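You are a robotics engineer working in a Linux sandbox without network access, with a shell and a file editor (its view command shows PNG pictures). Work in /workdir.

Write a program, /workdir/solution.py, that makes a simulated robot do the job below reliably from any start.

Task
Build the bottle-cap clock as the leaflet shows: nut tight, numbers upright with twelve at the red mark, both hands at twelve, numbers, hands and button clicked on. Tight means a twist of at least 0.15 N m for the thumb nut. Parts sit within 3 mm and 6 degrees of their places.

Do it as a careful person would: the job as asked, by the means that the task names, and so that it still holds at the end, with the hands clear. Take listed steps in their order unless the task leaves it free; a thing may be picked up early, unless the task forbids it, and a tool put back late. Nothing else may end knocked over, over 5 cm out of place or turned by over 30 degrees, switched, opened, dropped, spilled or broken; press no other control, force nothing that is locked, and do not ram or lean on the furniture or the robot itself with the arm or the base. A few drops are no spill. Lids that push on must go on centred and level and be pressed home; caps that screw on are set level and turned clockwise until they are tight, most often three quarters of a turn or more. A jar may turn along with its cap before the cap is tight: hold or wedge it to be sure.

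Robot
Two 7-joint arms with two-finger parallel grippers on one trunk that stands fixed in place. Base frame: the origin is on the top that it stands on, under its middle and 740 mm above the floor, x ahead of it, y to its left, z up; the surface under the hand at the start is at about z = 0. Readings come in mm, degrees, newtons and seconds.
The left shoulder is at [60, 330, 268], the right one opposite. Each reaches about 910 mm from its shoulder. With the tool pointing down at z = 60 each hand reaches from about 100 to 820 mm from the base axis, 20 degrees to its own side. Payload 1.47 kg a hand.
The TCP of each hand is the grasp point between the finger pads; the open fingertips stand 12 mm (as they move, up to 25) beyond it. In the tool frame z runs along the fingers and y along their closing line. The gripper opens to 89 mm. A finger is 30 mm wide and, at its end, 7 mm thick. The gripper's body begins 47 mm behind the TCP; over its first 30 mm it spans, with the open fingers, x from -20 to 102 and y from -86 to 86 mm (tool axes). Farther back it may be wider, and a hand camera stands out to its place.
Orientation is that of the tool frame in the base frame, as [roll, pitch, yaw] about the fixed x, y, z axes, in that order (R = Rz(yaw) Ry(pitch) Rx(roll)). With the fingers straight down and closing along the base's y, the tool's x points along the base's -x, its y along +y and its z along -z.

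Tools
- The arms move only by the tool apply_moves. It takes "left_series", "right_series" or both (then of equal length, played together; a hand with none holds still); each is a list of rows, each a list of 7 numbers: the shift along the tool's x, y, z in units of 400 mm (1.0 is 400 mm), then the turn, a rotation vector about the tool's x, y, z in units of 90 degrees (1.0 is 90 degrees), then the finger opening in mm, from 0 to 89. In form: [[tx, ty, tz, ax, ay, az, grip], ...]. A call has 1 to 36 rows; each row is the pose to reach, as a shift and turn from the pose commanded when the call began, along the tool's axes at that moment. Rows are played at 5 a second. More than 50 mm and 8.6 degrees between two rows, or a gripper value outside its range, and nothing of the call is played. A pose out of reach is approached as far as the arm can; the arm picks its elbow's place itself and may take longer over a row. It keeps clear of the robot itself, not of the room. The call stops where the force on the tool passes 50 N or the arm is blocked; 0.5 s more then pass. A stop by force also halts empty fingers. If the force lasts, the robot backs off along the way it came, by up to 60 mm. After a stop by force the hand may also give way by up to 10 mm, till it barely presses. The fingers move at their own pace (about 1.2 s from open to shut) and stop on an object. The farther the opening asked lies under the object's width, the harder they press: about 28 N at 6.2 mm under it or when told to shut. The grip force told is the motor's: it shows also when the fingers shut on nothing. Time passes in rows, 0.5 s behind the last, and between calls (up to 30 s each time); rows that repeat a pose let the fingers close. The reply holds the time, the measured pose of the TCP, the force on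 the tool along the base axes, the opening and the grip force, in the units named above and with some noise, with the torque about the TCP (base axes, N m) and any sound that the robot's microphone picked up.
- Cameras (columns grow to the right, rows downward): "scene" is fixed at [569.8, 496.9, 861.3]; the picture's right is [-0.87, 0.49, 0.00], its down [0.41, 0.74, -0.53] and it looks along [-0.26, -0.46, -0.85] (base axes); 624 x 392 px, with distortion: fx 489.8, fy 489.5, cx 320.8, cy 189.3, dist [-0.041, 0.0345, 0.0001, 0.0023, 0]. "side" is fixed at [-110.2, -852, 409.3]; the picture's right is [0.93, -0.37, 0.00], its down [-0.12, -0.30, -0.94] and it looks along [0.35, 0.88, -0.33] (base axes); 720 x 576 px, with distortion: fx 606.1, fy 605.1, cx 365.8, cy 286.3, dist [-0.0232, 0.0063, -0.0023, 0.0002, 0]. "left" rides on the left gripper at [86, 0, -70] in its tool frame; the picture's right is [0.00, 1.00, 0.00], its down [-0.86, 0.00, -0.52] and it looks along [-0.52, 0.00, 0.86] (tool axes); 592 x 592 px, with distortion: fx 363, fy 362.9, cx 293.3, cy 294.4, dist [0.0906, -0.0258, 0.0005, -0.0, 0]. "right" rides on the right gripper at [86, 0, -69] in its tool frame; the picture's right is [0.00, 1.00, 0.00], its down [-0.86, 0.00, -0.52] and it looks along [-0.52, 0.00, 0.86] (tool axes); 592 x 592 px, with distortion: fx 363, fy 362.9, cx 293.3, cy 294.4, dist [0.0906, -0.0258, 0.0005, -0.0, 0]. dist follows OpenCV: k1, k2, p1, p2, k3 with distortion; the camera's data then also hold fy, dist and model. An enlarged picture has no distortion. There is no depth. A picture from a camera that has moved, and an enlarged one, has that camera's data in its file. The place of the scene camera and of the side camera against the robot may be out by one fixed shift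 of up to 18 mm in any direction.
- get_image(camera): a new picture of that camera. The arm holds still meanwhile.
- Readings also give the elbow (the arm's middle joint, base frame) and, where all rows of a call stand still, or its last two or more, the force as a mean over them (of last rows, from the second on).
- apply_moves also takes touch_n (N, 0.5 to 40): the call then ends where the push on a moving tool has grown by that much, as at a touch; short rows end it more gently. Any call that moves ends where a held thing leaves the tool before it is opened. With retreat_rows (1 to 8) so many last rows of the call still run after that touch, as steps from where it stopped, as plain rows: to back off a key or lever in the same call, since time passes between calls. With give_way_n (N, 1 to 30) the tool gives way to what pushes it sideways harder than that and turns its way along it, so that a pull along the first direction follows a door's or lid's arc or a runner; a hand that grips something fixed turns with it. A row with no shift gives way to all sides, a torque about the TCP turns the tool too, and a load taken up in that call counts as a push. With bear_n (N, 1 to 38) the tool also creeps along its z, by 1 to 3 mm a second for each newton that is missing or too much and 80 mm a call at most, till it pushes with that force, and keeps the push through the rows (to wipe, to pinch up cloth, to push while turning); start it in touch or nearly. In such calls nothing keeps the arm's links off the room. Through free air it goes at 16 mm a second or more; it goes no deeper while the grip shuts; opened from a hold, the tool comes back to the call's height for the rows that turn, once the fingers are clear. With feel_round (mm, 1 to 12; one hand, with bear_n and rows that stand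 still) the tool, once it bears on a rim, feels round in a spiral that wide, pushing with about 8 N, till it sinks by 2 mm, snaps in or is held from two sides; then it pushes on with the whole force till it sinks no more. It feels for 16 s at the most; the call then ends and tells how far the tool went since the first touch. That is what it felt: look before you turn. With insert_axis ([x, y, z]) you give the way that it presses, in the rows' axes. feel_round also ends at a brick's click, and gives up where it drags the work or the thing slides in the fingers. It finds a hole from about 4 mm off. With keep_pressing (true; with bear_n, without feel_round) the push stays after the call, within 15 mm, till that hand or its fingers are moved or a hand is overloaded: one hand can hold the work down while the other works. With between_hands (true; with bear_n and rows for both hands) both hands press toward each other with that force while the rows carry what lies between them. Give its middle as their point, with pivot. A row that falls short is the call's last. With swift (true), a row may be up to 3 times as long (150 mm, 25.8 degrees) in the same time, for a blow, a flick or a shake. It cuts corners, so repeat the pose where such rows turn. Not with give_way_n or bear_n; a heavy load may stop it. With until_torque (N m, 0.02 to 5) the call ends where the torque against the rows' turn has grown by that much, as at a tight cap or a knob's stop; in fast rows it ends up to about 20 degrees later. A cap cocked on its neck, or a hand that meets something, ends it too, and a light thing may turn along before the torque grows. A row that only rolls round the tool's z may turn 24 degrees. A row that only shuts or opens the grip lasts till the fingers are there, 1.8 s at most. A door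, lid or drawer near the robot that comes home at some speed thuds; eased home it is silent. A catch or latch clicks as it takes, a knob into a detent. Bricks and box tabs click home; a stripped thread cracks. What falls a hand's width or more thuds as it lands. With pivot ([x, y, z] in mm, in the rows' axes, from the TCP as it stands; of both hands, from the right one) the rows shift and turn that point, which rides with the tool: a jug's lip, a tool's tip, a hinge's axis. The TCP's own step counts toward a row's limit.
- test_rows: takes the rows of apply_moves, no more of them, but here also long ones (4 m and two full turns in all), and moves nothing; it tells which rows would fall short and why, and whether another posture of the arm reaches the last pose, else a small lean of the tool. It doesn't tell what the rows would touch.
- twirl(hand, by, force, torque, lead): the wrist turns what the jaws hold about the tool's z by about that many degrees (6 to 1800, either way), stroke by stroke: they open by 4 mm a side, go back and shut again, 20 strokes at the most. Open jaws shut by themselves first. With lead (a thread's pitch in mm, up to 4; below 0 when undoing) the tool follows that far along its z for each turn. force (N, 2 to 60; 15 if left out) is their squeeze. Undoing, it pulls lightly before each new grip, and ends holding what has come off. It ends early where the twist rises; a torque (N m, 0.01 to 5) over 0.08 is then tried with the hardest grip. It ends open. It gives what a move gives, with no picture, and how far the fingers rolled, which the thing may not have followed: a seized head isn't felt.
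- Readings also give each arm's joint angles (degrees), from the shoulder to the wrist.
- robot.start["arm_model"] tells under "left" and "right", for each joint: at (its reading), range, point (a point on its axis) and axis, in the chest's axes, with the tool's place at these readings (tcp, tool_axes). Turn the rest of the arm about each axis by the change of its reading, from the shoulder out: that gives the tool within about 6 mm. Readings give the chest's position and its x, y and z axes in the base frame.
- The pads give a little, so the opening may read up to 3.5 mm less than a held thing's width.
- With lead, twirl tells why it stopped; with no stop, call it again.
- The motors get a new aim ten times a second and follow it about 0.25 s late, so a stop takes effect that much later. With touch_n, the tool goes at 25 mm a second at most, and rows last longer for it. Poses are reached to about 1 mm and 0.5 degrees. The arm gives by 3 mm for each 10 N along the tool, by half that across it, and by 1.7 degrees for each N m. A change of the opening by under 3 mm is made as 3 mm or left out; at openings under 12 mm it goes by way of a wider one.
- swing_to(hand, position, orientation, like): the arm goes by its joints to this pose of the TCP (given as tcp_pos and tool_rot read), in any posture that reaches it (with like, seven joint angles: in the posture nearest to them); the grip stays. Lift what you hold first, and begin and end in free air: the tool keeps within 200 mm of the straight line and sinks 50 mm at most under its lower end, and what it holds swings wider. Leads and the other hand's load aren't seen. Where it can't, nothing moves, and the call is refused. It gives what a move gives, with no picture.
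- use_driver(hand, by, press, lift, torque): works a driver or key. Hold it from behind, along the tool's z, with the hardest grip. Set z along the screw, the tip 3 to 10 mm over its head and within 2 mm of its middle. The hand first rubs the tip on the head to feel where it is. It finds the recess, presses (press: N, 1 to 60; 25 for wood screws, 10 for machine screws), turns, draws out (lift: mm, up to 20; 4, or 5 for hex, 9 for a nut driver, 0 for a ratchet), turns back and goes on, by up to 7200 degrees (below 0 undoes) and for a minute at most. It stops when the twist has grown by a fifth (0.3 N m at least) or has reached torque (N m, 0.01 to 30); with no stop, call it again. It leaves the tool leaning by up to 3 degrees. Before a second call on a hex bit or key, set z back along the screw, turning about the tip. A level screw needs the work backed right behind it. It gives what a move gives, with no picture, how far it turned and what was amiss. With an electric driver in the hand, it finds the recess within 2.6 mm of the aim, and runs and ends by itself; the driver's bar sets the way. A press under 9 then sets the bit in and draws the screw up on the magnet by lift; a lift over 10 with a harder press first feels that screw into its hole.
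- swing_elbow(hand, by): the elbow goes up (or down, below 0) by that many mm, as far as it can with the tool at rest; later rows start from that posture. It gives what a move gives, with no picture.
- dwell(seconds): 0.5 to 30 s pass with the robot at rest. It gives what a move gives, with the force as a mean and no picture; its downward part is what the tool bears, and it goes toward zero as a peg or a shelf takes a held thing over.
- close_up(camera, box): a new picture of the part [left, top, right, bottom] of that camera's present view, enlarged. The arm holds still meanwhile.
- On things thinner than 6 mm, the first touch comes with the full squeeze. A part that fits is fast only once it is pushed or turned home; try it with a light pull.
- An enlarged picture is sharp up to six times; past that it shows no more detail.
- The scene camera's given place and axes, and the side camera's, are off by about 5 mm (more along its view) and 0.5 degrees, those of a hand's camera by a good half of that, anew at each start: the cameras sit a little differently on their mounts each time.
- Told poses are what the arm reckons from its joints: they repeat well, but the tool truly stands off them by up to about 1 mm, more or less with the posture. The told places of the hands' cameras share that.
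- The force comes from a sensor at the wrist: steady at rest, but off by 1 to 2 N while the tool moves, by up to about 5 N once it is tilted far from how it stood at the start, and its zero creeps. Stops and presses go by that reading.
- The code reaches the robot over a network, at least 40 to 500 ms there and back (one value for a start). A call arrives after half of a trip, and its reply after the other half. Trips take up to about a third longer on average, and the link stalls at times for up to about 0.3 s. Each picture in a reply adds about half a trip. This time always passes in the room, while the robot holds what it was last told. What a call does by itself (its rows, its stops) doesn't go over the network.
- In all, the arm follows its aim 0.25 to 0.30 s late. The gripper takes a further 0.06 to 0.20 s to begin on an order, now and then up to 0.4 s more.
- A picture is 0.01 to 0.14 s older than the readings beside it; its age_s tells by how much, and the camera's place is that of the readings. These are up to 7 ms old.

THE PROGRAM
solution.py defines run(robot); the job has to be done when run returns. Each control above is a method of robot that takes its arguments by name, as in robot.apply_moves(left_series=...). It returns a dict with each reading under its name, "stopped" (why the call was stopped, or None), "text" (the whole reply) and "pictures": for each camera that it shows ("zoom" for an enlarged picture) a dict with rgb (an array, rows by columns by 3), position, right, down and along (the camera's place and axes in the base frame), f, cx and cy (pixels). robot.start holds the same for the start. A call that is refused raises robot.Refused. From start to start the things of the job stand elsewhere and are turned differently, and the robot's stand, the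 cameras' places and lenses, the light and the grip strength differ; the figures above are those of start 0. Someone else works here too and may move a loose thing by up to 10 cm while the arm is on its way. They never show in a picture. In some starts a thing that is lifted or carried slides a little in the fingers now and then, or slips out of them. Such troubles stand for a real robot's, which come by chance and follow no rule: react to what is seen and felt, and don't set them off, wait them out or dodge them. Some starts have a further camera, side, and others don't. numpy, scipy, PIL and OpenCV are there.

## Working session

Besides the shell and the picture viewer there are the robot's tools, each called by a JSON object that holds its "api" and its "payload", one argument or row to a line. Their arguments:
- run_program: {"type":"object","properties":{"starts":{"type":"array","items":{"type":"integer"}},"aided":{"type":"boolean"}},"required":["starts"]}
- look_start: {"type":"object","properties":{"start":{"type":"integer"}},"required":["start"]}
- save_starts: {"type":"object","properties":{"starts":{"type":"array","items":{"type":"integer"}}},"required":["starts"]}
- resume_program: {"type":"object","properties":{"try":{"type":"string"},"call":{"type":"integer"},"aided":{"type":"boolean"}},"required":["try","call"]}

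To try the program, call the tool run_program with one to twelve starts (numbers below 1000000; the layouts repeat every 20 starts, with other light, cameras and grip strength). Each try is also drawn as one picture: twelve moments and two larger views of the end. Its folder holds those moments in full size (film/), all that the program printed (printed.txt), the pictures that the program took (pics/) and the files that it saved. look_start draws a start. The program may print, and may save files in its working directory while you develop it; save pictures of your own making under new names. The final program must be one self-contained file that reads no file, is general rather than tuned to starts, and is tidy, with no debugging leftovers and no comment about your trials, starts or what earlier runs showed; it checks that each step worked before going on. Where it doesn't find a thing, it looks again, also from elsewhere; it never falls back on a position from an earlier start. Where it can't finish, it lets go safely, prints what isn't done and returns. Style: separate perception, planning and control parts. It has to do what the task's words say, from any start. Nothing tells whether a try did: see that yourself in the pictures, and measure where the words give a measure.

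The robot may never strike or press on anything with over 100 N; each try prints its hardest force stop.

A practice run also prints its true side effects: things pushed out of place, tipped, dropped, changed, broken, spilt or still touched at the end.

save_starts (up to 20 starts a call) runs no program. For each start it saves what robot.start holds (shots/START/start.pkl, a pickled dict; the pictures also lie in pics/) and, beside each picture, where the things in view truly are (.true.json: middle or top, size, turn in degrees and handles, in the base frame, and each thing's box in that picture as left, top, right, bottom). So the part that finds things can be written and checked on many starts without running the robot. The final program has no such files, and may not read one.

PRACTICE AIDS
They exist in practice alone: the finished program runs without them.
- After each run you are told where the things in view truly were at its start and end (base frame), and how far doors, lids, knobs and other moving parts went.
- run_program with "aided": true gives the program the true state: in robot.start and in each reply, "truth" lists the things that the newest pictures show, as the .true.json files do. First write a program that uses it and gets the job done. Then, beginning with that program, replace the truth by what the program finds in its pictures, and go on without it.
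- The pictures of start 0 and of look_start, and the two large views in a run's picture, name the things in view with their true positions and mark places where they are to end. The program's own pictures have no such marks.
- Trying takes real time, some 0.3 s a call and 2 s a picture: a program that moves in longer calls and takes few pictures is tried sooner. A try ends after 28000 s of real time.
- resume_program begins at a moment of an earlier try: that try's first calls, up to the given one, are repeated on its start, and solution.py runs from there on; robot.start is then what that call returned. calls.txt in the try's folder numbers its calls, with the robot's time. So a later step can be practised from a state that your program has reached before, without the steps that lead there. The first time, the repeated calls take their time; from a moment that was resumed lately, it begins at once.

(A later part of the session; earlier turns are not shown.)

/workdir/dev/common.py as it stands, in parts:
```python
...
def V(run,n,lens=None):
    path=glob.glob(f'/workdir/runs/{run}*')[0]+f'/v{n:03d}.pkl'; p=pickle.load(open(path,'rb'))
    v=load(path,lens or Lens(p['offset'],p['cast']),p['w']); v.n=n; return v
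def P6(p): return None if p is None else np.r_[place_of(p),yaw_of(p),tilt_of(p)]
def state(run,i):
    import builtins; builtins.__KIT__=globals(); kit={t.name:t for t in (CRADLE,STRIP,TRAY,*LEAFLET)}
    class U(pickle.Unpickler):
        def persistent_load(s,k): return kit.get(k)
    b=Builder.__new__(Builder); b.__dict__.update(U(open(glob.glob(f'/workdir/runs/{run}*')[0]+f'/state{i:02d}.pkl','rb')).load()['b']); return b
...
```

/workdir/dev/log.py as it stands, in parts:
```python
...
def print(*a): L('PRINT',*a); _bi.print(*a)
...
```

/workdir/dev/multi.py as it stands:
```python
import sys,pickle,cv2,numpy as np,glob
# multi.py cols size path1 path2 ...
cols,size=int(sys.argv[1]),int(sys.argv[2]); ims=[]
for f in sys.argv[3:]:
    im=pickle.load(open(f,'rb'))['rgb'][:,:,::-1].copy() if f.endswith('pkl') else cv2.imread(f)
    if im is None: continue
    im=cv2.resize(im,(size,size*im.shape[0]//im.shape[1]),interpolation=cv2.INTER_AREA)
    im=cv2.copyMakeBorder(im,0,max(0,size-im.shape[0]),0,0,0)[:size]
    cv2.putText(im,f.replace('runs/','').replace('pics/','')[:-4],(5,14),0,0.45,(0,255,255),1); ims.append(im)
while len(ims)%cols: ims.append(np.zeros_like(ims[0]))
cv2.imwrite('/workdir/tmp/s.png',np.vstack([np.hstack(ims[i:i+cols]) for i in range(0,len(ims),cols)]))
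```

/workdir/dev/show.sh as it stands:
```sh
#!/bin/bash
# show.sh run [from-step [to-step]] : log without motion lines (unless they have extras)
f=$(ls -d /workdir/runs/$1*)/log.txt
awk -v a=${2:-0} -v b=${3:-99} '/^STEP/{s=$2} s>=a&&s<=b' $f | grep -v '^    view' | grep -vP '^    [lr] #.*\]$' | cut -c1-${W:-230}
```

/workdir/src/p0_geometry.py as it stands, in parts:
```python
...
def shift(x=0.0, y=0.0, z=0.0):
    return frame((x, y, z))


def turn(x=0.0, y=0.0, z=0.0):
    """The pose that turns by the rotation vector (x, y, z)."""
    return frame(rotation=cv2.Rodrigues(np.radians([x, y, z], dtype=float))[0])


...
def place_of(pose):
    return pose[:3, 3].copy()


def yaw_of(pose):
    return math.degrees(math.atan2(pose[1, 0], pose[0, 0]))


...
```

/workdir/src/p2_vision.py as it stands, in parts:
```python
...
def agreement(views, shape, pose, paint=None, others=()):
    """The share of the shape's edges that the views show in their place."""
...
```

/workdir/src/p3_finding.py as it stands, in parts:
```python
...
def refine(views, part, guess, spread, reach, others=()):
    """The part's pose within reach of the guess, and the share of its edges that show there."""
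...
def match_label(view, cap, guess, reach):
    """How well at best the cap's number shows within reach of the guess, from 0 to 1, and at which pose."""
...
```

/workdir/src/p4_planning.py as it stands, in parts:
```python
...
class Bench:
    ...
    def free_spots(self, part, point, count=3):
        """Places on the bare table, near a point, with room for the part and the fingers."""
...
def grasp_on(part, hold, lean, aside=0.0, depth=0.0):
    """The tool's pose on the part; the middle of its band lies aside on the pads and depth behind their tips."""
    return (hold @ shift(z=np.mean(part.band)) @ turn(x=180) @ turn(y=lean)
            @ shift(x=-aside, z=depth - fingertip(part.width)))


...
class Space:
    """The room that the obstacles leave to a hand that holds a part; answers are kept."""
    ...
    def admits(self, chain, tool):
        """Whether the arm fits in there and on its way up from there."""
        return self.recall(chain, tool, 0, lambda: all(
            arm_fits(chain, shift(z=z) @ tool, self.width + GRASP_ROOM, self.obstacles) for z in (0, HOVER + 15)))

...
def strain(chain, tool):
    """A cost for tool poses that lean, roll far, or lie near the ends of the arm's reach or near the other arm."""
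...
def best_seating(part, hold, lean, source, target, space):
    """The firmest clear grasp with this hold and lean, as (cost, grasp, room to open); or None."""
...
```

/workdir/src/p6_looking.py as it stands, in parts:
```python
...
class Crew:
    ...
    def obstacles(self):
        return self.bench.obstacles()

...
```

View /workdir/tmp/s.png

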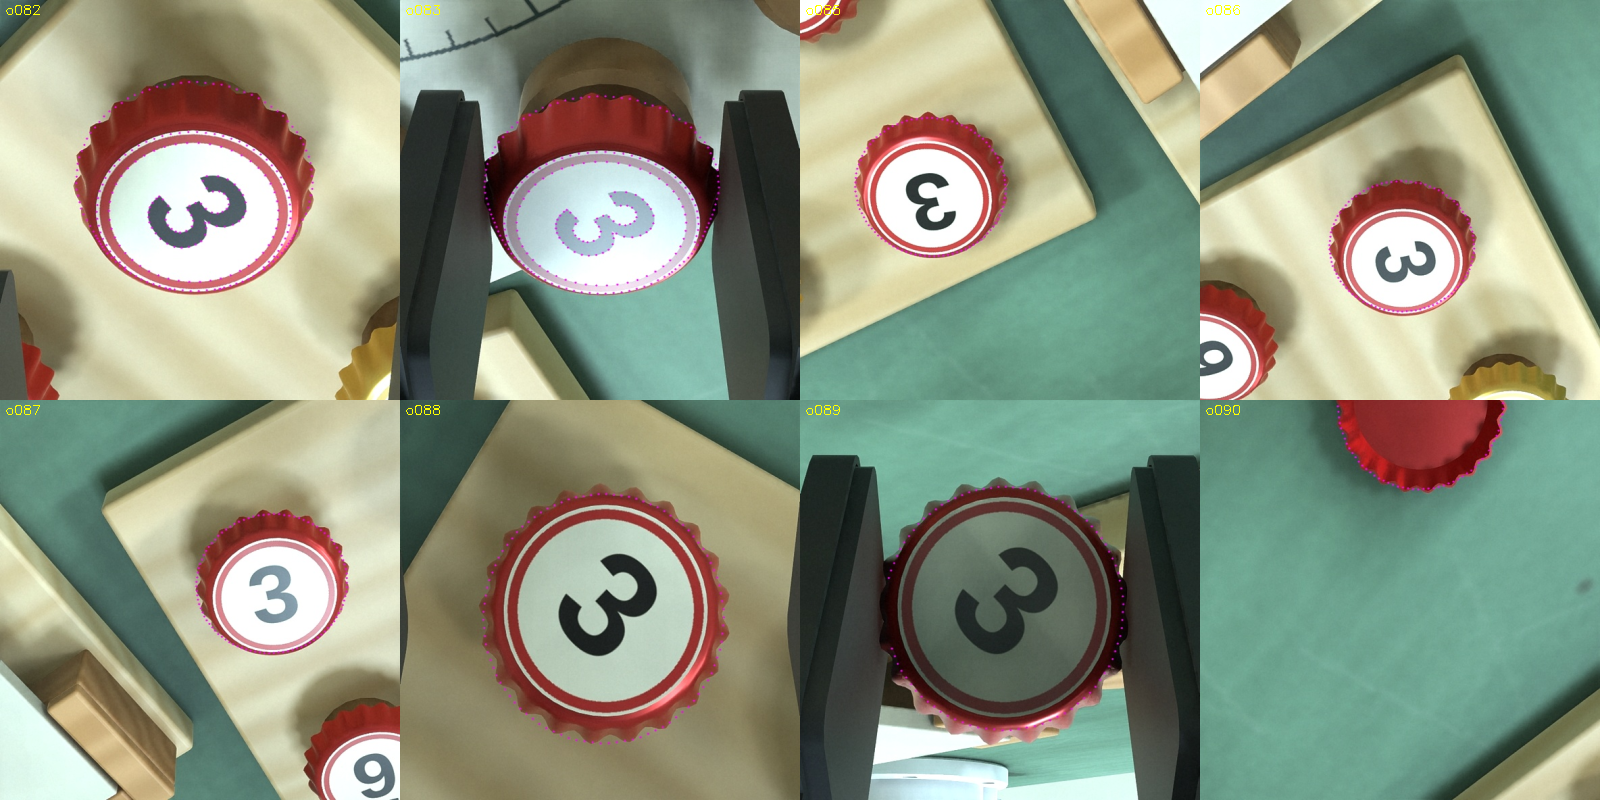

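```bash
cd /workdir; cat src/p2_vision.py
```

```text
# ---------------------------------------------------------------------------
# Perception: pictures, colours and the fitting of shapes to edges
# ---------------------------------------------------------------------------

TABLE_TINT = np.array([-0.23, -0.19])
HOUSING_SLOPE = 0.72  # Below this slope of its rays a camera may see its own gripper.

# For each paint: log(red / green), log(blue / green) and brightness, each as
# the four corners of a trapezoid of membership.
ANY = (-1e4, -1e3, 1e3, 1e4)
PAINTS = {
    "table": ((-0.6, -0.45, -0.16, -0.08), (-0.7, -0.5, -0.05, 0.05), ANY),
    "wood": ((0.04, 0.10, 0.45, 0.6), (-0.85, -0.7, -0.18, -0.1), ANY),
    "orange": ((0.19, 0.27, 0.5, 0.65), (-0.85, -0.7, -0.3, -0.2), ANY),
    "pale": ((-0.14, -0.08, 0.06, 0.12), (-0.3, -0.22, 0.15, 0.25), (70, 100, 300, 301)),
    "black": ((-0.19, -0.12, 0.14, 0.24), (-0.3, -0.14, 0.2, 0.3), (-2, -1, 80, 110)),
    "steel": ((-0.16, -0.1, 0.05, 0.1), (-0.16, -0.08, 0.3, 0.4), (35, 55, 300, 301)),
    "red": ((0.45, 0.7, 9, 10), (-0.6, -0.4, 0.3, 0.4), ANY),
    "blue": ((-10, -9, -0.15, -0.02), (0.1, 0.3, 9, 10), ANY),
    "yellow": ((-0.35, -0.2, 0.5, 0.7), (-10, -9, -0.8, -0.6), ANY),
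    "teal": ((-10, -9, -0.6, -0.42), (-0.5, -0.4, 0.05, 0.15), ANY),
}


def log_tint(rgb):
    logs = np.log(rgb + 4)
    return logs[..., [0, 2]] - logs[..., 1:2]


@dataclass
class Lens:
    """What has been learnt about one hand's camera."""
    offset: np.ndarray = field(default_factory=lambda: np.eye(4))
    cast: np.ndarray = field(default_factory=lambda: np.zeros(2))

    def learn_cast(self, view):
        tint = log_tint(view.smooth)[(view.paint("table") > 0.5) & view.clear]
        if len(tint) > 5000:
            self.cast = np.median(tint, axis=0) - TABLE_TINT


class View:
    """An undistorted picture of a hand's camera, and the fingers that stand in it."""

    def __init__(self, picture, lens, tool, fingers):
        self.rgb = picture["rgb"].astype(np.float32)
        self.smooth = cv2.GaussianBlur(self.rgb, (0, 0), 1.0)
        self.focal, self.centre = picture["f"], np.array([picture["cx"], picture["cy"]])
        self.told = told_pose(picture)
        self.lens, self.tool, self.fingers = lens, tool, fingers
        self.size = np.array(self.rgb.shape[1::-1])
        self.clear = ~self.cover(fingers, tool, grow=6)
        self.clear[max(0, round(self.centre[1] + HOUSING_SLOPE * self.focal)):] = False
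        self._paints = {}

    @property
    def pose(self):
        return self.told @ self.lens.offset

    def pixels_of(self, in_camera):
        return in_camera[..., :2] / np.maximum(in_camera[..., 2:], 1.0) * self.focal + self.centre

    def project(self, points):
        return self.pixels_of(carry(inverse(self.pose), points))

    def rays(self, pixels):
        flat = (np.asarray(pixels, float) - self.centre) / self.focal
        return unit(np.concatenate([flat, np.ones_like(flat[..., :1])], axis=-1)) @ self.pose[:3, :3].T

    def at_height(self, pixels, z):
        eye, rays = place_of(self.pose), self.rays(pixels)
        return eye + rays * (z - eye[2]) / rays[..., 2:]

    def scale(self, point):
        """Pixels for each mm at this point."""
        return self.focal / max(carry(inverse(self.pose), point)[2], 1.0)

    def contains(self, pixels, border=0):
        return np.all((pixels >= border) & (pixels <= self.size - 1 - border), axis=-1)

    def cover(self, solids, pose=np.eye(4), grow=0):
        """The pixels that these solids take up."""
        mask = np.zeros(self.size[::-1], np.uint8)
        for solid in solids:
            pixels = np.clip(self.project(carry(pose, solid.corners)), -3e4, 3e4)
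            outline = cv2.convexHull(np.round(pixels).astype(np.int32))
            cv2.fillConvexPoly(mask, outline, 1)
            if grow:
                cv2.polylines(mask, [outline], True, 1, 2 * int(grow))
        return mask > 0

    def paint(self, name):
        """How well each pixel matches a paint, from 0 to 1; glare washes out both a tint and the camera's cast."""
        if name not in self._paints:
            glare = np.interp(self.smooth[..., :2].min(axis=2, keepdims=True), (235, 250), (0, 1))
            tint = (log_tint(self.smooth) - self.lens.cast * (1 - glare)) * (1 + 0.9 * glare)
            channels = tint[..., 0], tint[..., 1], self.smooth[..., 1]
            fits = [np.interp(channel, corners, (0, 1, 1, 0))
                    for channel, corners in zip(channels, PAINTS[name])]
            self._paints[name] = np.prod(fits, axis=0).astype(np.float32)
        return self._paints[name]


def told_pose(picture):
    axes = np.c_[picture["right"], picture["down"], picture["along"]]
    return frame(picture["position"], Rotation.from_matrix(axes).as_matrix())


def sample(image, pixels, outside=0.0):
    """Bilinear values of an image at a two-dimensional array of pixels."""
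    pixels = np.clip(pixels, -1e4, 1e4).astype(np.float32)
    return cv2.remap(image, pixels[..., 0], pixels[..., 1], cv2.INTER_LINEAR,
                     borderMode=cv2.BORDER_CONSTANT, borderValue=outside)


@dataclass
class Edges:
    """Edge points of a shape in one view, and where the picture has them."""
    view: View
    points: np.ndarray
    normals: np.ndarray
    targets: np.ndarray
    weights: np.ndarray
    scale: float

    def misses(self, to_camera):
        """How far each point lies off its edge, in mm."""
        pixels = self.view.pixels_of(carry(to_camera, self.points))
        return np.sum((pixels - self.targets) * self.normals, axis=1) / self.scale


def edges_in_sight(view, shape, pose, others, outline_only):
    """The shape's edge points that the view can show, with their pixels and outward normals."""
    eye = place_of(view.pose)
    index, outline = shape.visible(carry(inverse(pose), eye))
    if outline_only:
        index = index[outline]
    for solids, where in ((view.fingers, view.tool), (others, np.eye(4))):
        for solid in solids:
            points = carry(inverse(where) @ pose, shape.points[index])
            index = index[~solid.hides(points, carry(inverse(where), eye), skin=0.0)]
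    index = index[view.contains(view.project(carry(pose, shape.points[index])), border=4)]
    points = shape.points[index]
    pixels = view.project(carry(pose, points))
    along = unit(view.project(carry(pose, points + 0.1 * shape.directions[index])) - pixels)
    normals = along[:, ::-1] * (1, -1)
    outside = points + 0.1 * (shape.normal_a[index] + shape.normal_b[index])
    outward = np.sum((view.project(carry(pose, outside)) - pixels) * normals, axis=1)
    return index, pixels, normals * np.where(outward < 0, -1, 1)[:, None]


def match_edges(view, shape, pose, reach, paint=None, others=()):
    """Looks for each edge point within reach (mm) of where the pose puts it.

    With a paint only the outline counts, and only where that paint ends.
    """
    index, pixels, normals = edges_in_sight(view, shape, pose, others, paint is not None)
    scale = view.scale(place_of(pose))
    if len(index) == 0:
        return Edges(view, np.zeros((0, 3)), normals, pixels, np.zeros(0), scale)
    span = max(reach * scale, 2.5)
    steps = np.arange(-math.ceil(span) - 3, math.ceil(span) + 4)
    across = pixels[:, None] + steps[None, :, None] * normals[:, None]
    along = (normals[:, ::-1] * (1, -1))[:, None]
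    colours = np.mean([sample(view.smooth, across + k * along) for k in (-1.5, 0, 1.5)], axis=0)
    sharpness = np.linalg.norm(np.gradient(colours, axis=1), axis=2)
    if paint is None:
        logs = np.log(colours + 20)
        cues = np.dstack([0.5 * logs[..., 1], logs[..., 0] - logs[..., 1], logs[..., 2] - logs[..., 1]])
        strength = np.linalg.norm(np.gradient(cues, axis=1), axis=2) / 0.03
        dip = np.maximum(np.gradient(np.gradient(colours[..., 1], axis=1), axis=1), 0)
        stroke = shape.stroke[index]
        strength[stroke], sharpness[stroke] = dip[stroke] / 3, dip[stroke]
    else:
        member = np.mean([sample(view.paint(paint), across + k * along) for k in (-1.5, 0, 1.5)], axis=0)
        strength = np.maximum(-ndimage.gaussian_filter1d(member, 1.5, axis=1, order=1), 0) / 0.08
    strength *= view.contains(across, border=2)
    peaks = (strength >= np.roll(strength, 1, axis=1)) & (strength >= np.roll(strength, -1, axis=1))
    merit = np.sqrt(strength) * peaks * np.exp(-(steps / span) ** 2) * (np.abs(steps) <= span)
    best = np.clip(merit.argmax(axis=1), 3, len(steps) - 4)
    rows = np.arange(len(index))
    weights = np.clip(strength[rows, best] - 0.2, 0, 1) * (merit.max(axis=1) > 0)
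    near = best[:, None] + np.arange(-2, 3)
    best = near[rows, sharpness[rows[:, None], near].argmax(axis=1)]
    before, peak, after = (sharpness[rows, best + k] for k in (-1, 0, 1))
    fraction = np.clip(0.5 * (after - before) / np.maximum(2 * peak - before - after, 1e-6), -0.5, 0.5)
    targets = pixels + (steps[best] + fraction)[:, None] * normals
    return Edges(view, shape.points[index], normals, targets, weights, scale)


def adjust(matches, to_camera, values, spread, tolerance):
    """Robust least squares of the edge misses; spread is each value's prior, 0 to hold it."""
    free = np.flatnonzero(spread)
    values = values.copy()
    trust = np.concatenate([m.weights * 25 / max(m.weights.sum(), 25) for m in matches]) / 0.1 ** 2

    def misses(trial):
        return np.concatenate([m.misses(to_camera(trial, m.view)) for m in matches])

    for _ in range(4):
        now = misses(values)
        slopes = np.array([(misses(values + 1e-3 * np.eye(len(values))[k]) - now) / 1e-3 for k in free])
        weighted = slopes * trust / (1 + (now / tolerance) ** 2) ** 2
        prior = 1 / spread[free] ** 2
        values[free] -= np.linalg.solve(weighted @ slopes.T + np.diag(prior),
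                                        weighted @ now + prior * values[free])
    return values


def agreement(views, shape, pose, paint=None, others=()):
    """The share of the shape's edges that the views show in their place."""
    found = total = 0
    for view in views:
        edges = match_edges(view, shape, pose, 2 * shape.play, paint, others)
        close = np.abs(edges.misses(inverse(view.pose) @ pose)) < max(shape.play, 1.5 / edges.scale)
        found += np.sum(close & (edges.weights > 0.1))
        total += len(close)
    return found / max(total, 12)


def fit(views, shape, guess, spread, reaches, paint=None, others=(), start=None):
    """The pose near the guess at which the shape's edges meet those of the views."""
    spread = np.array(spread, float)
    values = np.zeros(6) if start is None else six_of(inverse(guess) @ start)
    for reach in reaches:
        matches = [match_edges(view, shape, guess @ motion(values), reach, paint, others) for view in views]
        values = adjust(matches, lambda trial, view: inverse(view.pose) @ guess @ motion(trial),
                        values, spread, max(0.5 * reach, 1.0 / matches[0].scale))
    return guess @ motion(values)


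def calibrate(views, shape, guess, own_poses, others):
    """Fits the views' lens and the pose of a shape that each view shows at its own pose; returns the pose."""
    lens = views[0].lens
    spread = np.array([8, 8, 0, 0.2, 0.2, 3, 4, 4, 4, 0.5, 0.5, 0.5])
    values = np.r_[np.zeros(6), six_of(lens.offset)]

    def to_camera(trial, view):
        return inverse(view.told @ motion(trial[6:])) @ guess @ motion(trial[:6])

    matches = [match_edges(view, shape, pose, 0.6, None, others) for view, pose in zip(views, own_poses)]
    for tolerance in (10, 3, 1, 0.5):
        values = adjust(matches, to_camera, values, spread, tolerance)
    lens.offset = motion(values[6:])
    return guess @ motion(values[:6])
```

```bash
cd /workdir; cat > tmp/t1.py <<'E'
exec(open('/workdir/dev/common.py').read())
cap=[c for c in CAPS if c.number==3][0]
for n,g in ((83,shift(342.7,19.07,50.08)),(85,shift(256.5,-59,23)@turn(z=-22)),(86,shift(256.5,-59,23)@turn(z=-22)),(87,shift(256.5,-59,23)@turn(z=-22))):
    v=V('025_start57',n)
    s,p=match_label(v,cap,g,5); print(n,s,P6(p))
    pose,sh=refine([v],cap,g,(1.5,1.5,.5,3,3,4),2); print(P6(pose),sh,agreement([v],cap.label,pose))
vs=[V('025_start57',n) for n in (85,86,87)]
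pose,sh=refine(vs,cap,shift(256.5,-59,23),(2,2,2,4,4,6),1); print(P6(pose),sh)
E
python3 tmp/t1.py; cat dev/reblob.py
```

```text
83 0.5436376929283142 [342.7   19.07  50.08   0.     0.  ]
[342.75  19.14  50.16   0.06   0.47] 0.0 1.0
85 0.9761978387832642 [256.06 -58.5   23.   -22.     0.  ]
[256.08 -58.48  23.05 -22.39   0.34] 1.0 1.0
86 0.9713173508644104 [256.67 -59.39  23.   -22.     0.  ]
[256.61 -59.3   23.01 -22.32   0.22] 1.0 1.0
87 0.9720744490623474 [256.67 -59.39  23.   -22.     0.  ]
[256.67 -59.51  23.07 -22.43   0.26] 1.0 1.0
[256.03 -58.49  23.18 -22.37   0.79] 0.5076452599388379
# re-run pose_from_blobs on logged cases:  reblob.py run-glob [part]
exec(open('/workdir/dev/common.py').read())
import time
kit={t.name:t for t in LEAFLET}
for d in sorted(glob.glob('/workdir/runs/'+sys.argv[1]+'*')):
    run=os.path.basename(d); step=0
    for l in open(d+'/log.txt'):
        if l.startswith('STEP'): step=int(l.split()[1])
        m=re.match(r' > locate (.*) (\[.*\])',l)
        if m: point=np.array(eval(m[2]))
        m=re.match(r'  blobs (.*?) (\[.*?\]) (.*) cpu',l)
        if m and (len(sys.argv)<3 or sys.argv[2] in m[1]):
            part=kit[m[1]]; b=state(run,step); b.bench.poses.pop(part,None); blobs=[]
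            for n in eval(m[2]):
                v=V(run,n); f=blobs_of(v,part,b.bench.lookalikes(part),point[2])
                if f: blobs.append(min(f,key=lambda x:length(x.middle-v.project(point))))
            t=time.time(); o=b.bench.near(point-5*UP,part); pose=pose_from_blobs(blobs,part,o) if len(blobs)>1 else None
            print(run,part.name,m[2],'was',m[3],'now',P6(pose),pose is not None and round(agreement([x.view for x in blobs],part.shape,pose,None,o),2),round(time.time()-t,1))
```

```bash
cd /workdir; awk '/^STEP/{s=$2} s==19' runs/025_start40/log.txt | grep -v '^    view' | sed -n 22,135p | cut -c1-200
```

```text
  agree dial [146] [345.29, 51.41, 27.93, 0.53, 0.24] 0.95
    r #647 1150.6 [345.3, 50.7, 99.7, 1.0, 0.7] w 14.8 F [-0.3, 0.0, -0.1]
    r #648 1152.5 [345.2, 51.0, 95.2, 1.0, 0.7] w 14.8 F [-0.4, -0.1, -0.2] stopped in row 6 (right hand): TOUCH
    r #649 1153.8 [345.4, 51.3, 101.5, 1.0, 0.7] w 14.8 F [-0.4, 0.0, -0.4]
 > check_load
  held minute hand v 147 [346.35, 51.14, 74.14, 0.62, 0.44] tool d [-0.1, 0.43, 0.05, 0.09, 0.45, 0.06] shown 0.89
    r #651 1155.4 [345.4, 51.2, 99.2, 1.0, 0.7] w 14.8 F [-0.3, -0.1, -0.2]
    r #652 1158.7 [345.8, 51.2, 85.0, 0.9, 0.7] w 14.8 F [-0.5, -0.2, 0.5] stopped in row 12 (right hand): TOUCH
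    r #653 1160.0 [345.8, 51.2, 84.9, 0.9, 0.7] w 19.1 F [-0.4, 0.0, 0.1]
 > aim minute hand
  refine minute hand v [148] [346.61, 51.35, 57.93, 0.95, 3.26] d [-0.13, 0.32, 0.29, 0.81, 3.38, 0.38] shown 0.87
  offset minute hand [0.67, 2.2, 3.24, 0.4]
  offset minute hand [0.67, 2.2, 3.24, 0.4]
 > press_home minute hand
    r #655 1161.5 [345.4, 50.7, 96.2, 1.0, 0.7] w 19.1 F [-0.4, -0.1, -0.3]
    r #656 1162.6 [346.6, 51.5, 96.1, 0.9, 0.1] w 19.1 F [-0.4, 0.0, -0.2]
    r #657 1164.1 [346.6, 51.5, 96.0, 0.9, 0.1] w 8.6 F [-0.3, -0.1, -0.2]
    r #658 1165.8 [346.3, 51.2, 92.1, 0.9, 0.1] w 8.6 F [-0.4, 0.1, 0.5] stopped in row 5 (right hand): TOUCH
    r #659 1170.0 [346.6, 51.2, 91.7, 0.9, 0.2] w 3.5 F [1.2, -0.8, 0.5]
    r #660 1171.1 [345.9, 51.0, 92.9, 1.0, 0.2] w 3.5 F [0.5, 0.0, -3.1]
    r #661 1172.6 [346.0, 51.2, 93.9, 1.0, 0.2] w 22.6 F [-0.3, 0.0, -0.3]
    r #662 1173.7 [346.0, 50.9, 96.6, 1.0, 0.2] w 22.6 F [-0.4, -0.2, -0.3]
 > aim minute hand
  refine minute hand v [149] [346.1, 50.95, 58.52, 2.78, 3.92] d [-0.55, -0.38, 0.57, -0.73, 0.86, 1.82] shown 0.47
    r #664 1175.4 [346.6, 51.2, 121.9, 1.0, 0.2] w 22.6 F [-0.4, 0.0, -0.4]
    r #666 1180.1 [375.7, 50.0, 171.6, 110.3, 0.1] w 60.1 F [-0.4, 0.0, -0.3]
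  refine minute hand v [150] [345.37, 51.35, 57.77, -3.1, 3.59] d [-1.23, 0.01, -0.22, -1.3, 0.49, -4.05] shown 0.85
  offset minute hand [0.68, 2.05, 3.66, -3.65]
  offset minute hand [0.68, 2.05, 3.66, -3.65]
  offset minute hand [0.68, 2.05, 3.66, -3.65]
    r #669 1186.0 [345.3, 51.2, 99.2, 176.9, 0.1] w 22.6 F [-0.3, 0.1, -0.2]
    r #670 1187.7 [346.1, 51.4, 84.1, 176.9, 0.1] w 22.6 F [-0.3, 0.2, -0.3]
    r #671 1189.8 [346.1, 51.3, 84.1, 176.8, 0.1] w 14.8 F [-0.2, 0.1, -0.2]
    r #672 1190.9 [346.1, 51.3, 84.1, -179.4, 0.1] w 14.8 F [-0.4, 0.0, -0.2]
    r #673 1192.0 [346.1, 51.3, 83.8, -179.5, 0.2] w 14.8 F [-1.1, -0.9, 2.6]
    r #674 1193.3 [346.4, 51.4, 82.6, -179.5, 0.1] w 23.0 F [-0.4, 0.0, -0.2]
  refine minute hand v [151] [344.94, 51.15, 57.46, -1.46, 3.44] d [-1.23, -0.05, 0.32, 1.64, 3.16, -2.01] shown 0.91
  offset minute hand [1.06, 1.73, 3.37, -2.0]
  offset minute hand [1.06, 1.73, 3.37, -2.0]
 > press_home minute hand
    r #676 1194.8 [345.7, 51.7, 96.8, -179.4, 0.2] w 23.0 F [-0.4, 0.2, -0.3]
    r #677 1195.9 [345.8, 51.6, 96.6, -179.5, 0.1] w 23.0 F [-0.2, 0.1, -0.3]
    r #678 1197.4 [345.7, 50.8, 96.7, -179.5, 0.3] w 8.6 F [-0.3, -0.1, -0.2]
    r #679 1199.3 [345.7, 51.4, 92.1, -179.5, 0.3] w 8.6 F [-0.5, -0.2, 0.3] stopped in row 6 (right hand): TOUCH
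    r #680 1204.4 [345.8, 51.2, 91.6, -179.3, 0.1] w 8.2 F [-0.3, 0.1, -0.3] heard: snap
    r #681 1205.5 [345.9, 51.1, 93.5, -179.3, 0.1] w 8.2 F [-0.4, 0.2, -0.3]
    r #682 1207.0 [345.8, 51.1, 93.4, -179.3, 0.1] w 22.6 F [-0.3, 0.0, -0.3]
    r #683 1208.2 [346.1, 51.0, 96.5, -179.3, 0.1] w 22.6 F [-0.4, 0.2, -0.4]
 > confirm minute hand
    r #684 1209.5 [346.2, 51.0, 116.7, -179.3, 0.1] w 22.6 F [-0.3, 0.1, -0.5]
    r #686 1214.2 [334.8, 36.4, 132.2, 53.0, 0.2] w 60.1 F [-0.4, 0.2, -0.2]
  agree dial [152] [345.54, 51.38, 27.83, 0.59, 0.24] 0.95
  offset minute hand [1.3, 1.83, 3.41, -2.06]
  refine minute hand v [153] [345.92, 51.19, 56.04, -3.65, 0.45] d [-0.32, 0.11, 0.41, 0.05, 0.34, -2.18] shown 0.78
  offset minute hand [0.34, 0.41, 0.51, -4.24]
PRINT Setback: the minute hand is 0.3 mm aside, 0.4 mm high and turned by -4 degrees.
 > let_go
    r #689 1216.1 [334.7, 36.4, 132.2, 53.1, 0.2] w 60.1 F [-0.4, 0.2, -0.2]
    r #691 1218.5 [317.6, 14.7, 260.0, 53.2, 0.1] w 60.1 F [-0.3, 0.1, -0.3]
    r #692 1219.9 [299.3, -10.0, 279.7, 53.2, 0.1] w 60.1 F [-0.3, 0.0, -0.3]
    r #693 1221.1 [299.4, -9.7, 279.7, 53.2, 0.0] w 60.1 F [-0.2, 0.1, -0.3]
  offset minute hand [0.34, 0.41, 0.51, -4.24]
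 > aim minute hand
    r #694 1222.2 [299.4, -9.7, 279.8, 53.2, 0.0] w 60.1 F [-0.2, 0.1, -0.3]
    r #696 1225.5 [375.4, 48.5, 171.4, 110.4, 0.1] w 60.1 F [-0.4, 0.0, -0.1]
  refine minute hand v [154] [345.7, 51.23, 55.79, -3.68, 0.37] d [-0.22, 0.03, -0.26, -0.08, -0.08, -0.04] shown 0.78
  offset minute hand [0.56, 0.16, 0.46, -4.28]
  offset minute hand [0.56, 0.16, 0.46, -4.28]
  offset minute hand [0.56, 0.16, 0.46, -4.28]
    r #699 1231.4 [345.9, 50.4, 97.5, 176.3, 0.2] w 22.6 F [-0.4, 0.1, -0.1]
    r #700 1233.1 [346.0, 51.1, 82.4, 176.2, 0.2] w 22.6 F [-0.5, 0.1, -0.2]
    r #701 1235.2 [346.0, 51.0, 82.5, 176.3, 0.2] w 14.8 F [-0.5, 0.2, -0.1]
    r #702 1236.3 [346.1, 51.0, 82.5, -179.7, 0.2] w 14.8 F [-0.5, 0.3, -0.2]
    r #703 1237.2 [346.1, 51.0, 82.5, -179.7, 0.2] w 14.8 F [-0.3, 0.3, -0.3]
    r #704 1238.6 [346.1, 51.0, 82.4, -179.2, 0.2] w 23.0 F [-0.4, 0.1, -0.3]
  refine minute hand v [155] [345.46, 51.08, 56.32, -3.59, 0.73] d [-0.63, 0.09, 0.52, 0.49, -0.27, -3.92] shown 0.93
  offset minute hand [0.78, 0.69, 0.63, -4.19]
  offset minute hand [0.78, 0.69, 0.63, -4.19]
  offset minute hand [0.78, 0.69, 0.63, -4.19]
    r #706 1239.9 [346.6, 51.1, 83.6, 176.3, 0.0] w 23.0 F [-0.5, 0.1, -0.4]
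    r #707 1241.4 [346.5, 51.1, 83.4, 176.3, 0.0] w 14.8 F [-0.5, -0.3, -0.4]
    r #708 1242.5 [346.6, 51.2, 83.4, -179.5, 0.0] w 14.8 F [-0.3, 0.1, -0.4]
    r #709 1243.4 [346.6, 51.2, 83.4, -179.5, 0.0] w 14.8 F [-1.1, -0.7, 2.1]
    r #710 1245.0 [346.5, 51.1, 82.5, -179.5, 0.0] w 23.0 F [-0.3, 0.1, -0.3]
  refine minute hand v [156] [345.56, 51.09, 56.17, -3.58, 0.76] d [-1.04, -0.11, -0.5, 0.46, -0.26, -4.07] shown 0.92
  offset minute hand [0.68, 0.54, 0.65, -4.17]
  offset minute hand [0.68, 0.54, 0.65, -4.17]
  offset minute hand [0.68, 0.54, 0.65, -4.17]
    r #712 1246.2 [346.5, 51.1, 82.4, 176.6, 0.0] w 23.0 F [-0.2, 0.2, -0.3]
    r #713 1247.7 [346.5, 51.0, 82.4, 176.6, 0.0] w 14.8 F [-0.4, -0.4, -0.1]
    r #714 1248.9 [346.5, 51.1, 82.4, -179.8, 0.0] w 14.8 F [-0.4, 0.3, -0.2]
    r #715 1249.8 [346.5, 51.1, 82.4, -179.8, 0.0] w 14.8 F [-0.4, 0.3, -0.2]
    r #716 1251.3 [346.5, 51.1, 82.4, -179.3, 0.0] w 23.0 F [-0.4, 0.1, -0.3]
  refine minute hand v [157] [345.54, 51.19, 56.17, -3.54, 0.69] d [-0.96, 0.09, 0.5, 0.4, -0.24, -3.74] shown 0.93
  offset minute hand [0.71, 0.54, 0.6, -4.14]
  offset minute hand [0.71, 0.54, 0.6, -4.14]
  offset minute hand [0.71, 0.54, 0.6, -4.14]
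    r #718 1252.6 [346.5, 51.1, 82.4, 176.7, 0.0] w 23.0 F [-0.4, 0.2, -0.3]
    r #719 1254.1 [346.6, 50.9, 83.5, 176.2, 0.0] w 14.8 F [-0.5, -0.5, -0.1]
    r #720 1255.2 [346.7, 51.0, 83.5, -179.4, 0.0] w 14.8 F [-0.9, -0.5, 2.3]
    r #721 1256.2 [346.7, 51.0, 83.5, -179.4, 0.0] w 14.8 F [-0.8, -0.5, 2.3]
    r #722 1257.5 [346.7, 50.9, 82.3, -179.4, 0.0] w 23.0 F [-0.4, 0.2, -0.2]
  refine minute hand v [158] [345.57, 51.17, 56.1, -3.55, 0.63] d [-1.13, 0.18, -0.68, 0.31, -0.26, -4.15] shown 0.92
  offset minute hand [0.68, 0.46, 0.55, -4.15]
  offset minute hand [0.68, 0.46, 0.55, -4.15]
  offset minute hand [0.68, 0.46, 0.55, -4.15]
    r #724 1258.7 [346.5, 51.3, 83.5, 176.3, 0.0] w 23.0 F [-0.3, 0.1, -0.5]
    r #725 1260.2 [346.4, 51.0, 82.5, 176.4, 0.0] w 14.8 F [-0.5, -0.9, -0.3]
    r #726 1262.1 [346.3, 50.7, 82.6, -179.6, 0.1] w 14.8 F [-0.4, -0.7, -0.4]
    r #727 1263.1 [346.3, 50.7, 82.6, -179.6, 0.1] w 14.8 F [-0.5, -0.9, -0.4]
    r #728 1265.4 [346.8, 51.8, 82.3, -179.6, 0.1] w 23.0 F [-0.5, 0.0, -0.2]
PRINT Setback: the minute hand does not stay at twelve.
 > let_go
    r #729 1266.6 [346.8, 51.9, 82.5, -179.6, 0.1] w 23.0 F [-0.5, 0.1, -0.3]
```

```bash
cd /workdir; for d in runs/02[1-5]*; do awk -v d=$(basename $d) '/^STEP/{s=$2} (s==18||s==19)&&/> press_home/{c=7; printf "%s %s\n",d,s; next} c>0&&/#/{c--; if(/TOUCH/){t=3} if(t>0){t--;print}}' $d/log.txt | cut -c1-140; done
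```

```text
022_start5 18
    r #570 1183.3 [344.9, -49.8, 81.7, -0.4, 0.1] w 6.5 F [0.2, 0.1, 0.7] stopped in row 6 (right hand): TOUCH
    r #571 1188.2 [344.6, -49.9, 81.2, -0.4, 0.1] w 5.9 F [0.3, -0.1, 0.1] heard: snap
    r #572 1189.7 [344.4, -50.0, 86.4, -0.4, 0.1] w 5.9 F [0.2, -0.2, 0.0]
022_start5 19
    r #603 1238.8 [344.5, -48.9, 91.8, 0.4, 0.4] w 6.5 F [0.0, 0.0, 0.9] stopped in row 6 (right hand): TOUCH
    r #604 1243.2 [344.7, -49.1, 90.9, 0.4, 0.0] w 6.8 F [0.0, 0.3, 0.2] heard: snap
    r #605 1244.8 [344.6, -49.2, 97.8, 0.4, 0.0] w 6.8 F [-0.2, 0.2, 0.0]
023_start24 18
    l #782 1490.4 [345.8, 100.2, 81.3, -0.3, 0.4] w 6.4 F [-0.9, 0.5, 1.3] stopped in row 6 (left hand): TOUCH
    l #783 1494.7 [345.3, 100.1, 80.2, -0.3, 0.2] w 3.6 F [1.0, 0.3, -1.9] heard: snap
    l #784 1496.2 [345.1, 100.4, 86.0, -0.4, 0.4] w 3.6 F [-0.8, 0.5, -2.3]
023_start24 19
025_start40 18
    l #604 1081.8 [345.0, 49.3, 81.5, -179.5, 0.1] w 8.6 F [-0.3, -0.8, -0.6] stopped in row 6 (left hand): TOUCH
    l #605 1085.9 [345.0, 49.3, 81.0, -179.5, 0.2] w 3.5 F [0.6, -1.3, -0.8]
    l #606 1087.0 [344.8, 49.4, 82.0, -179.5, 0.1] w 3.5 F [-0.4, -0.9, -4.2]
025_start40 18
    l #613 1095.7 [345.3, 49.8, 81.5, -179.5, 0.1] w 8.2 F [-0.3, -0.9, -0.6] stopped in row 6 (left hand): TOUCH
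    l #614 1100.7 [345.7, 49.6, 80.1, -179.5, 0.2] w 3.5 F [1.9, -1.6, -3.5] heard: snap
    l #615 1101.8 [345.1, 49.8, 82.3, -179.5, 0.2] w 3.5 F [0.4, -1.2, -4.2]
025_start40 19
    r #658 1165.8 [346.3, 51.2, 92.1, 0.9, 0.1] w 8.6 F [-0.4, 0.1, 0.5] stopped in row 5 (right hand): TOUCH
    r #659 1170.0 [346.6, 51.2, 91.7, 0.9, 0.2] w 3.5 F [1.2, -0.8, 0.5]
    r #660 1171.1 [345.9, 51.0, 92.9, 1.0, 0.2] w 3.5 F [0.5, 0.0, -3.1]
025_start40 19
    r #679 1199.3 [345.7, 51.4, 92.1, -179.5, 0.3] w 8.6 F [-0.5, -0.2, 0.3] stopped in row 6 (right hand): TOUCH
    r #680 1204.4 [345.8, 51.2, 91.6, -179.3, 0.1] w 8.2 F [-0.3, 0.1, -0.3] heard: snap
    r #681 1205.5 [345.9, 51.1, 93.5, -179.3, 0.1] w 8.2 F [-0.4, 0.2, -0.3]
025_start47 18
    r #606 1076.1 [345.7, -300.0, 81.6, -1.0, 0.2] w 6.3 F [0.1, 0.4, 0.9] stopped in row 6 (right hand): TOUCH
    r #607 1080.2 [345.8, -300.1, 80.4, -1.0, 0.1] w 6.3 F [-0.3, 0.3, 1.5] heard: snap
    r #608 1081.3 [345.4, -300.1, 83.8, -1.0, 0.2] w 6.3 F [-0.1, 0.2, 0.3]
025_start47 19
    r #636 1122.0 [344.8, -300.2, 91.8, -0.6, 0.1] w 8.5 F [0.0, 0.3, 0.6] stopped in row 6 (right hand): TOUCH
    r #637 1126.1 [344.2, -300.0, 90.5, -0.5, 0.1] w 8.1 F [0.5, 0.4, 0.7] heard: snap
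    r #638 1127.2 [344.2, -300.3, 93.3, -0.5, 0.1] w 8.1 F [-0.2, 0.1, 0.4]
025_start48 18
    l #711 1366.0 [345.4, 100.0, 81.3, -89.9, 0.1] w 8.4 F [-0.5, 0.3, 0.8] stopped in row 6 (left hand): TOUCH
    l #712 1370.3 [344.5, 100.3, 80.2, -89.9, 0.1] w 3.6 F [-0.2, -0.2, -2.0] heard: snap
    l #713 1371.6 [344.7, 100.5, 82.3, -89.9, 0.1] w 3.6 F [-0.3, 0.5, -2.4]
025_start48 19
    r #752 1437.3 [343.8, 100.3, 91.2, 0.3, 0.2] w 6.4 F [0.6, 0.7, -0.5] stopped in row 6 (right hand): TOUCH
    r #753 1441.6 [343.5, 100.0, 91.2, 0.3, 0.2] w 6.4 F [0.8, 0.8, 0.3]
    r #754 1442.9 [343.5, 100.4, 93.3, 0.3, 0.2] w 6.4 F [0.9, 0.9, -1.0]
025_start48 19
    r #761 1452.8 [343.9, 100.4, 91.2, 0.3, 0.2] w 7.1 F [0.9, 0.6, 0.1] stopped in row 6 (right hand): TOUCH
    r #762 1458.0 [343.3, 99.8, 90.4, 0.3, 0.2] w 7.1 F [1.2, 0.7, -0.9] heard: snap
    r #763 1459.3 [343.4, 99.9, 93.8, 0.3, 0.1] w 7.1 F [0.9, 0.7, -0.5]
025_start49 18
    r #708 1409.4 [344.9, 200.0, 81.3, -0.1, 0.2] w 8.0 F [0.4, -0.4, 0.5] stopped in row 6 (right hand): TOUCH
    r #709 1413.8 [344.7, 199.6, 79.9, -0.1, 0.2] w 3.6 F [1.3, 0.5, -1.7] heard: snap
    r #710 1415.1 [344.4, 199.4, 81.6, -0.1, 0.2] w 3.6 F [0.2, -0.2, -3.2]
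025_start49 19
    r #739 1464.7 [344.9, 199.5, 91.2, 0.1, 0.2] w 8.4 F [0.1, -0.6, 0.5] stopped in row 6 (right hand): TOUCH
    r #740 1469.0 [344.7, 199.6, 91.2, 0.0, 0.1] w 8.0 F [0.7, -0.4, 0.9]
    r #741 1470.3 [344.7, 199.6, 93.3, 0.0, 0.1] w 8.0 F [0.3, -0.6, -0.2]
025_start49 19
    r #748 1480.7 [345.0, 200.2, 91.0, 0.0, 0.1] w 8.0 F [0.2, -0.6, 0.6] stopped in row 6 (right hand): TOUCH
    r #749 1485.8 [345.3, 199.3, 89.7, 0.1, 0.2] w 3.6 F [2.1, 2.0, -1.8] heard: snap
    r #750 1487.1 [344.9, 199.3, 91.4, 0.1, 0.4] w 3.6 F [0.3, -0.3, -3.0]
025_start52 18
    r #609 1043.4 [344.8, 0.2, 81.2, -0.3, 0.1] w 8.4 F [0.9, -0.1, 0.4] stopped in row 6 (right hand): TOUCH
    r #610 1047.5 [344.3, -0.2, 80.6, -0.6, 0.1] w 7.7 F [0.4, -0.1, 0.2] heard: snap
    r #611 1048.5 [344.5, -0.0, 82.9, -0.6, 0.1] w 7.7 F [0.7, 0.2, 0.0]
025_start52 19
    r #671 1133.8 [344.5, 1.2, 91.4, -0.5, 0.1] w 8.4 F [0.6, -0.1, 0.7] stopped in row 6 (right hand): TOUCH
    r #672 1137.9 [344.6, 0.4, 90.0, -0.5, 0.2] w 3.5 F [3.4, 0.6, -1.4] heard: snap
    r #673 1139.0 [343.8, 0.0, 91.8, -0.4, 0.2] w 3.5 F [2.0, -0.6, -2.2]
```

```bash
cd /workdir; W=250 dev/show.sh 025_start49 20 20 | head -12; grep 'blobs button' runs/025_start49/log.txt; W=250 dev/show.sh 025_start46 1 1 | head -12; cat > tmp/t2.py <<'E'
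exec(open('/workdir/dev/common.py').read())
import time
b=state('025_start49',20); bench=b.bench
part=BUTTON; source=bench.poses[part]; print(P6(source))
for t in bench.poses: 
    if not (isinstance(t,Part) and t.number): print(t.name,P6(bench.poses[t]))
spots=bench.free_spots(part,place_of(source)); print(spots)
space=Space(part,bench.obstacles(part))
ch=b.arms['right'].chain
for hold in part.holds[::3]:
  for lean in range(120,241,10):
    g=grasp_on(part,hold,lean); tool=source@g
    bs=best_seating(part,hold,lean,source,source,space)
    print(round(yaw_of(tool)),lean,round(strain(ch,tool),1),space.admits(ch,tool),bs and round(bs[0],1),end=' | ')
  print()
E
python3 tmp/t2.py
```

```text
STEP 20 button after call 757 real 966
  plan button NONE cpu 3.46
PRINT Setback: no grasp of the button is clear.
 > let_go
  plan button NONE cpu 3.37
PRINT Setback: no grasp of the button is clear.
 > let_go
  plan button NONE cpu 3.39
PRINT Setback: no grasp of the button is clear.
 > let_go
  plan button NONE cpu 3.37
PRINT Setback: no grasp of the button is clear.
  blobs button [68, 69, 70] [377.96, -244.11, 11.03, -101.15, 139.96] cpu 0.67
STEP 1 movement after call 18 real 27
 > search movement
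 > locate movement [199.86, 373.03, 4.0]
  lens [1.18, -0.05, -5.65, -0.06, 0.03, 0.08] [-0.09, 0.01]
  agree cradle [6, 7, 8, 9, 10] [345.28, 199.19, 0.0, 0.04, 0.14] 0.83
  blobs movement [11, 12, 13] None cpu 4.27
 > locate movement [367.93, 492.39, 42.0]
 > locate movement [197.13, 378.87, 4.0]
  blobs movement [18, 19] [195.98, 373.44, -0.11, 26.16, 0.45] cpu 2.69
  refine movement v [18, 19] [195.92, 373.33, -0.39, 26.32, 0.0] d [-0.1, -0.08, -0.28, 0.0, 0.0, 0.16] shown 0.79
  plan movement NONE cpu 0.13
    cannot play [195.13, 374.92, 65.28, 116.32, 150.0] right hand would fall short: row 21: the arm would meet the other arm; short by 29.0 mm and 3.0 degrees; no clear posture reaches the last pose from here
[ 377.96 -244.11   11.03 -101.15  139.96]
cradle [345.09 199.01   0.49   0.02   0.27]
tray [189.17 -45.99   0.    30.66   0.  ]
strip [ 431.32 -126.11    0.    -75.72    0.  ]
movement [344.34 199.39  10.88   0.43   0.  ]
board [343.69 199.86  27.73   0.24   0.  ]
button [ 377.96 -244.11   11.03 -101.15  139.96]
washer [344.18 200.08  32.59  -1.04   0.  ]
nut [344.   198.85  34.43   5.18   0.  ]
hour hand [344.22 199.01  45.82   0.98   0.  ]
minute hand [344.28 199.14  56.02   0.39   0.  ]
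[array([ 330., -220.,    0.]), array([ 370., -300.,    0.]), array([ 450., -300.,    0.])]
58 120 2.0 True None | 62 130 1.5 True 2.3 | 65 140 1.3 True 1.7 | 68 150 1.3 True 1.7 | 71 160 1.6 False 2.4 | 75 170 2.1 False 2.6 | 79 180 2.7 False None | 84 190 3.5 False None | 91 200 4.8 False None | 101 210 6.5 False None | 118 220 8.7 False None | 144 230 11.3 False None | 175 240 14.5 False None | 
34 120 1.6 True 1.3 | 32 130 1.0 True 1.1 | 31 140 0.7 True 0.7 | 29 150 0.9 True 1.2 | 27 160 1.4 True 1.4 | 25 170 2.0 True 1.4 | 22 180 2.7 True 1.6 | 19 190 3.6 True 1.9 | 14 200 4.9 False 2.2 | 6 210 6.8 False 2.7 | -11 220 9.1 False None | -54 230 12.0 False None | -101 240 15.4 False None | 
12 120 3.5 False None | 5 130 2.9 False None | -1 140 2.5 True None | -7 150 2.3 True None | -12 160 2.3 True None | -18 170 2.4 True None | -24 180 2.7 True None | -31 190 3.1 False None | -38 200 3.9 False None | -47 210 5.0 False None | -58 220 6.4 False None | -72 230 8.2 False None | -88 240 10.4 False None | 
-4 120 8.5 False None | -17 130 6.7 False None | -28 140 5.3 False None | -38 150 4.2 False None | -46 160 3.5 False None | -53 170 3.0 False None | -59 180 2.7 True None | -66 190 2.6 False None | -72 200 2.7 False None | -78 210 2.8 False None | -85 220 3.2 False None | -93 230 3.8 False None | -101 240 4.8 False None | 
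-5 120 14.2 False None | -36 130 11.2 False None | -62 140 8.6 False None | -79 150 6.5 False None | -89 160 4.8 False None | -96 170 3.6 False None | -101 180 2.8 False None | -105 190 2.2 True 2.6 | -109 200 1.8 False 2.4 | -112 210 1.4 False 1.7 | -115 220 1.4 False 1.7 | -118 230 1.7 False 2.3 | -122 240 2.2 False None | 
79 120 15.3 False None | 126 130 12.0 False None | 169 140 9.3 False None | -174 150 7.0 False 2.7 | -166 160 5.2 False 2.2 | -161 170 3.8 False 1.9 | -158 180 2.9 False 1.6 | -155 190 2.3 True 1.4 | -153 200 1.7 True 1.4 | -151 210 1.2 True 1.2 | -149 220 0.9 True 0.7 | -148 230 1.2 True 1.1 | -146 240 1.8 True 1.3 | 
92 120 10.4 False None | 108 130 8.2 False None | 122 140 6.5 False None | 133 150 5.1 False None | 142 160 4.0 False None | 149 170 3.3 False None | 156 180 2.9 False None | 162 190 2.6 False None | 168 200 2.5 False None | 173 210 2.6 False None | 179 220 2.8 False None | -175 230 3.2 False None | -168 240 3.8 False None | 
79 120 4.7 False None | 87 130 3.8 False None | 95 140 3.2 False None | 102 150 2.8 True None | 108 160 2.7 False None | 114 170 2.6 False None | 121 180 2.8 False None | 127 190 3.1 False None | 134 200 3.6 False None | 142 210 4.4 False None | 152 220 5.5 False None | 163 230 6.9 False None | 176 240 8.7 False None | 
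```

```bash
cd /workdir; grep -h "button" shots/9/pics/*scene.true.json | head -0; cd runs/025_start49; python3 ../../dev/multi.py 3 450 o068.jpg o069.jpg o070.jpg ../025_start46/o011.jpg ../025_start46/o012.jpg ../025_start46/o013.jpg; cd ../..;  W=250 dev/show.sh 025_start46 1 1 | sed -n 12,20p
```

```text
    cannot play [195.13, 374.92, 65.28, 116.32, 150.0] right hand would fall short: row 21: the arm would meet the other arm; short by 29.0 mm and 3.0 degrees; no clear posture reaches the last pose from here
    cannot play [238.67, 464.23, 70.34, 76.47, 140.0] right hand would fall short: row 24: the arm would meet the other arm; short by 18.0 mm and 1.0 degrees; no clear posture reaches the last pose from here
  plan movement NONE cpu 3.53
PRINT Setback: no grasp of the movement is clear.
 > let_go
  plan movement NONE cpu 0.11
    cannot play [237.78, 460.52, 66.44, 76.47, 140.0] right hand would fall short: row 24: the arm would meet the other arm; short by 67.0 mm and 1.0 degrees; no clear posture reaches the last pose from here
  plan movement NONE cpu 4.67
PRINT Setback: no grasp of the movement is clear.
```

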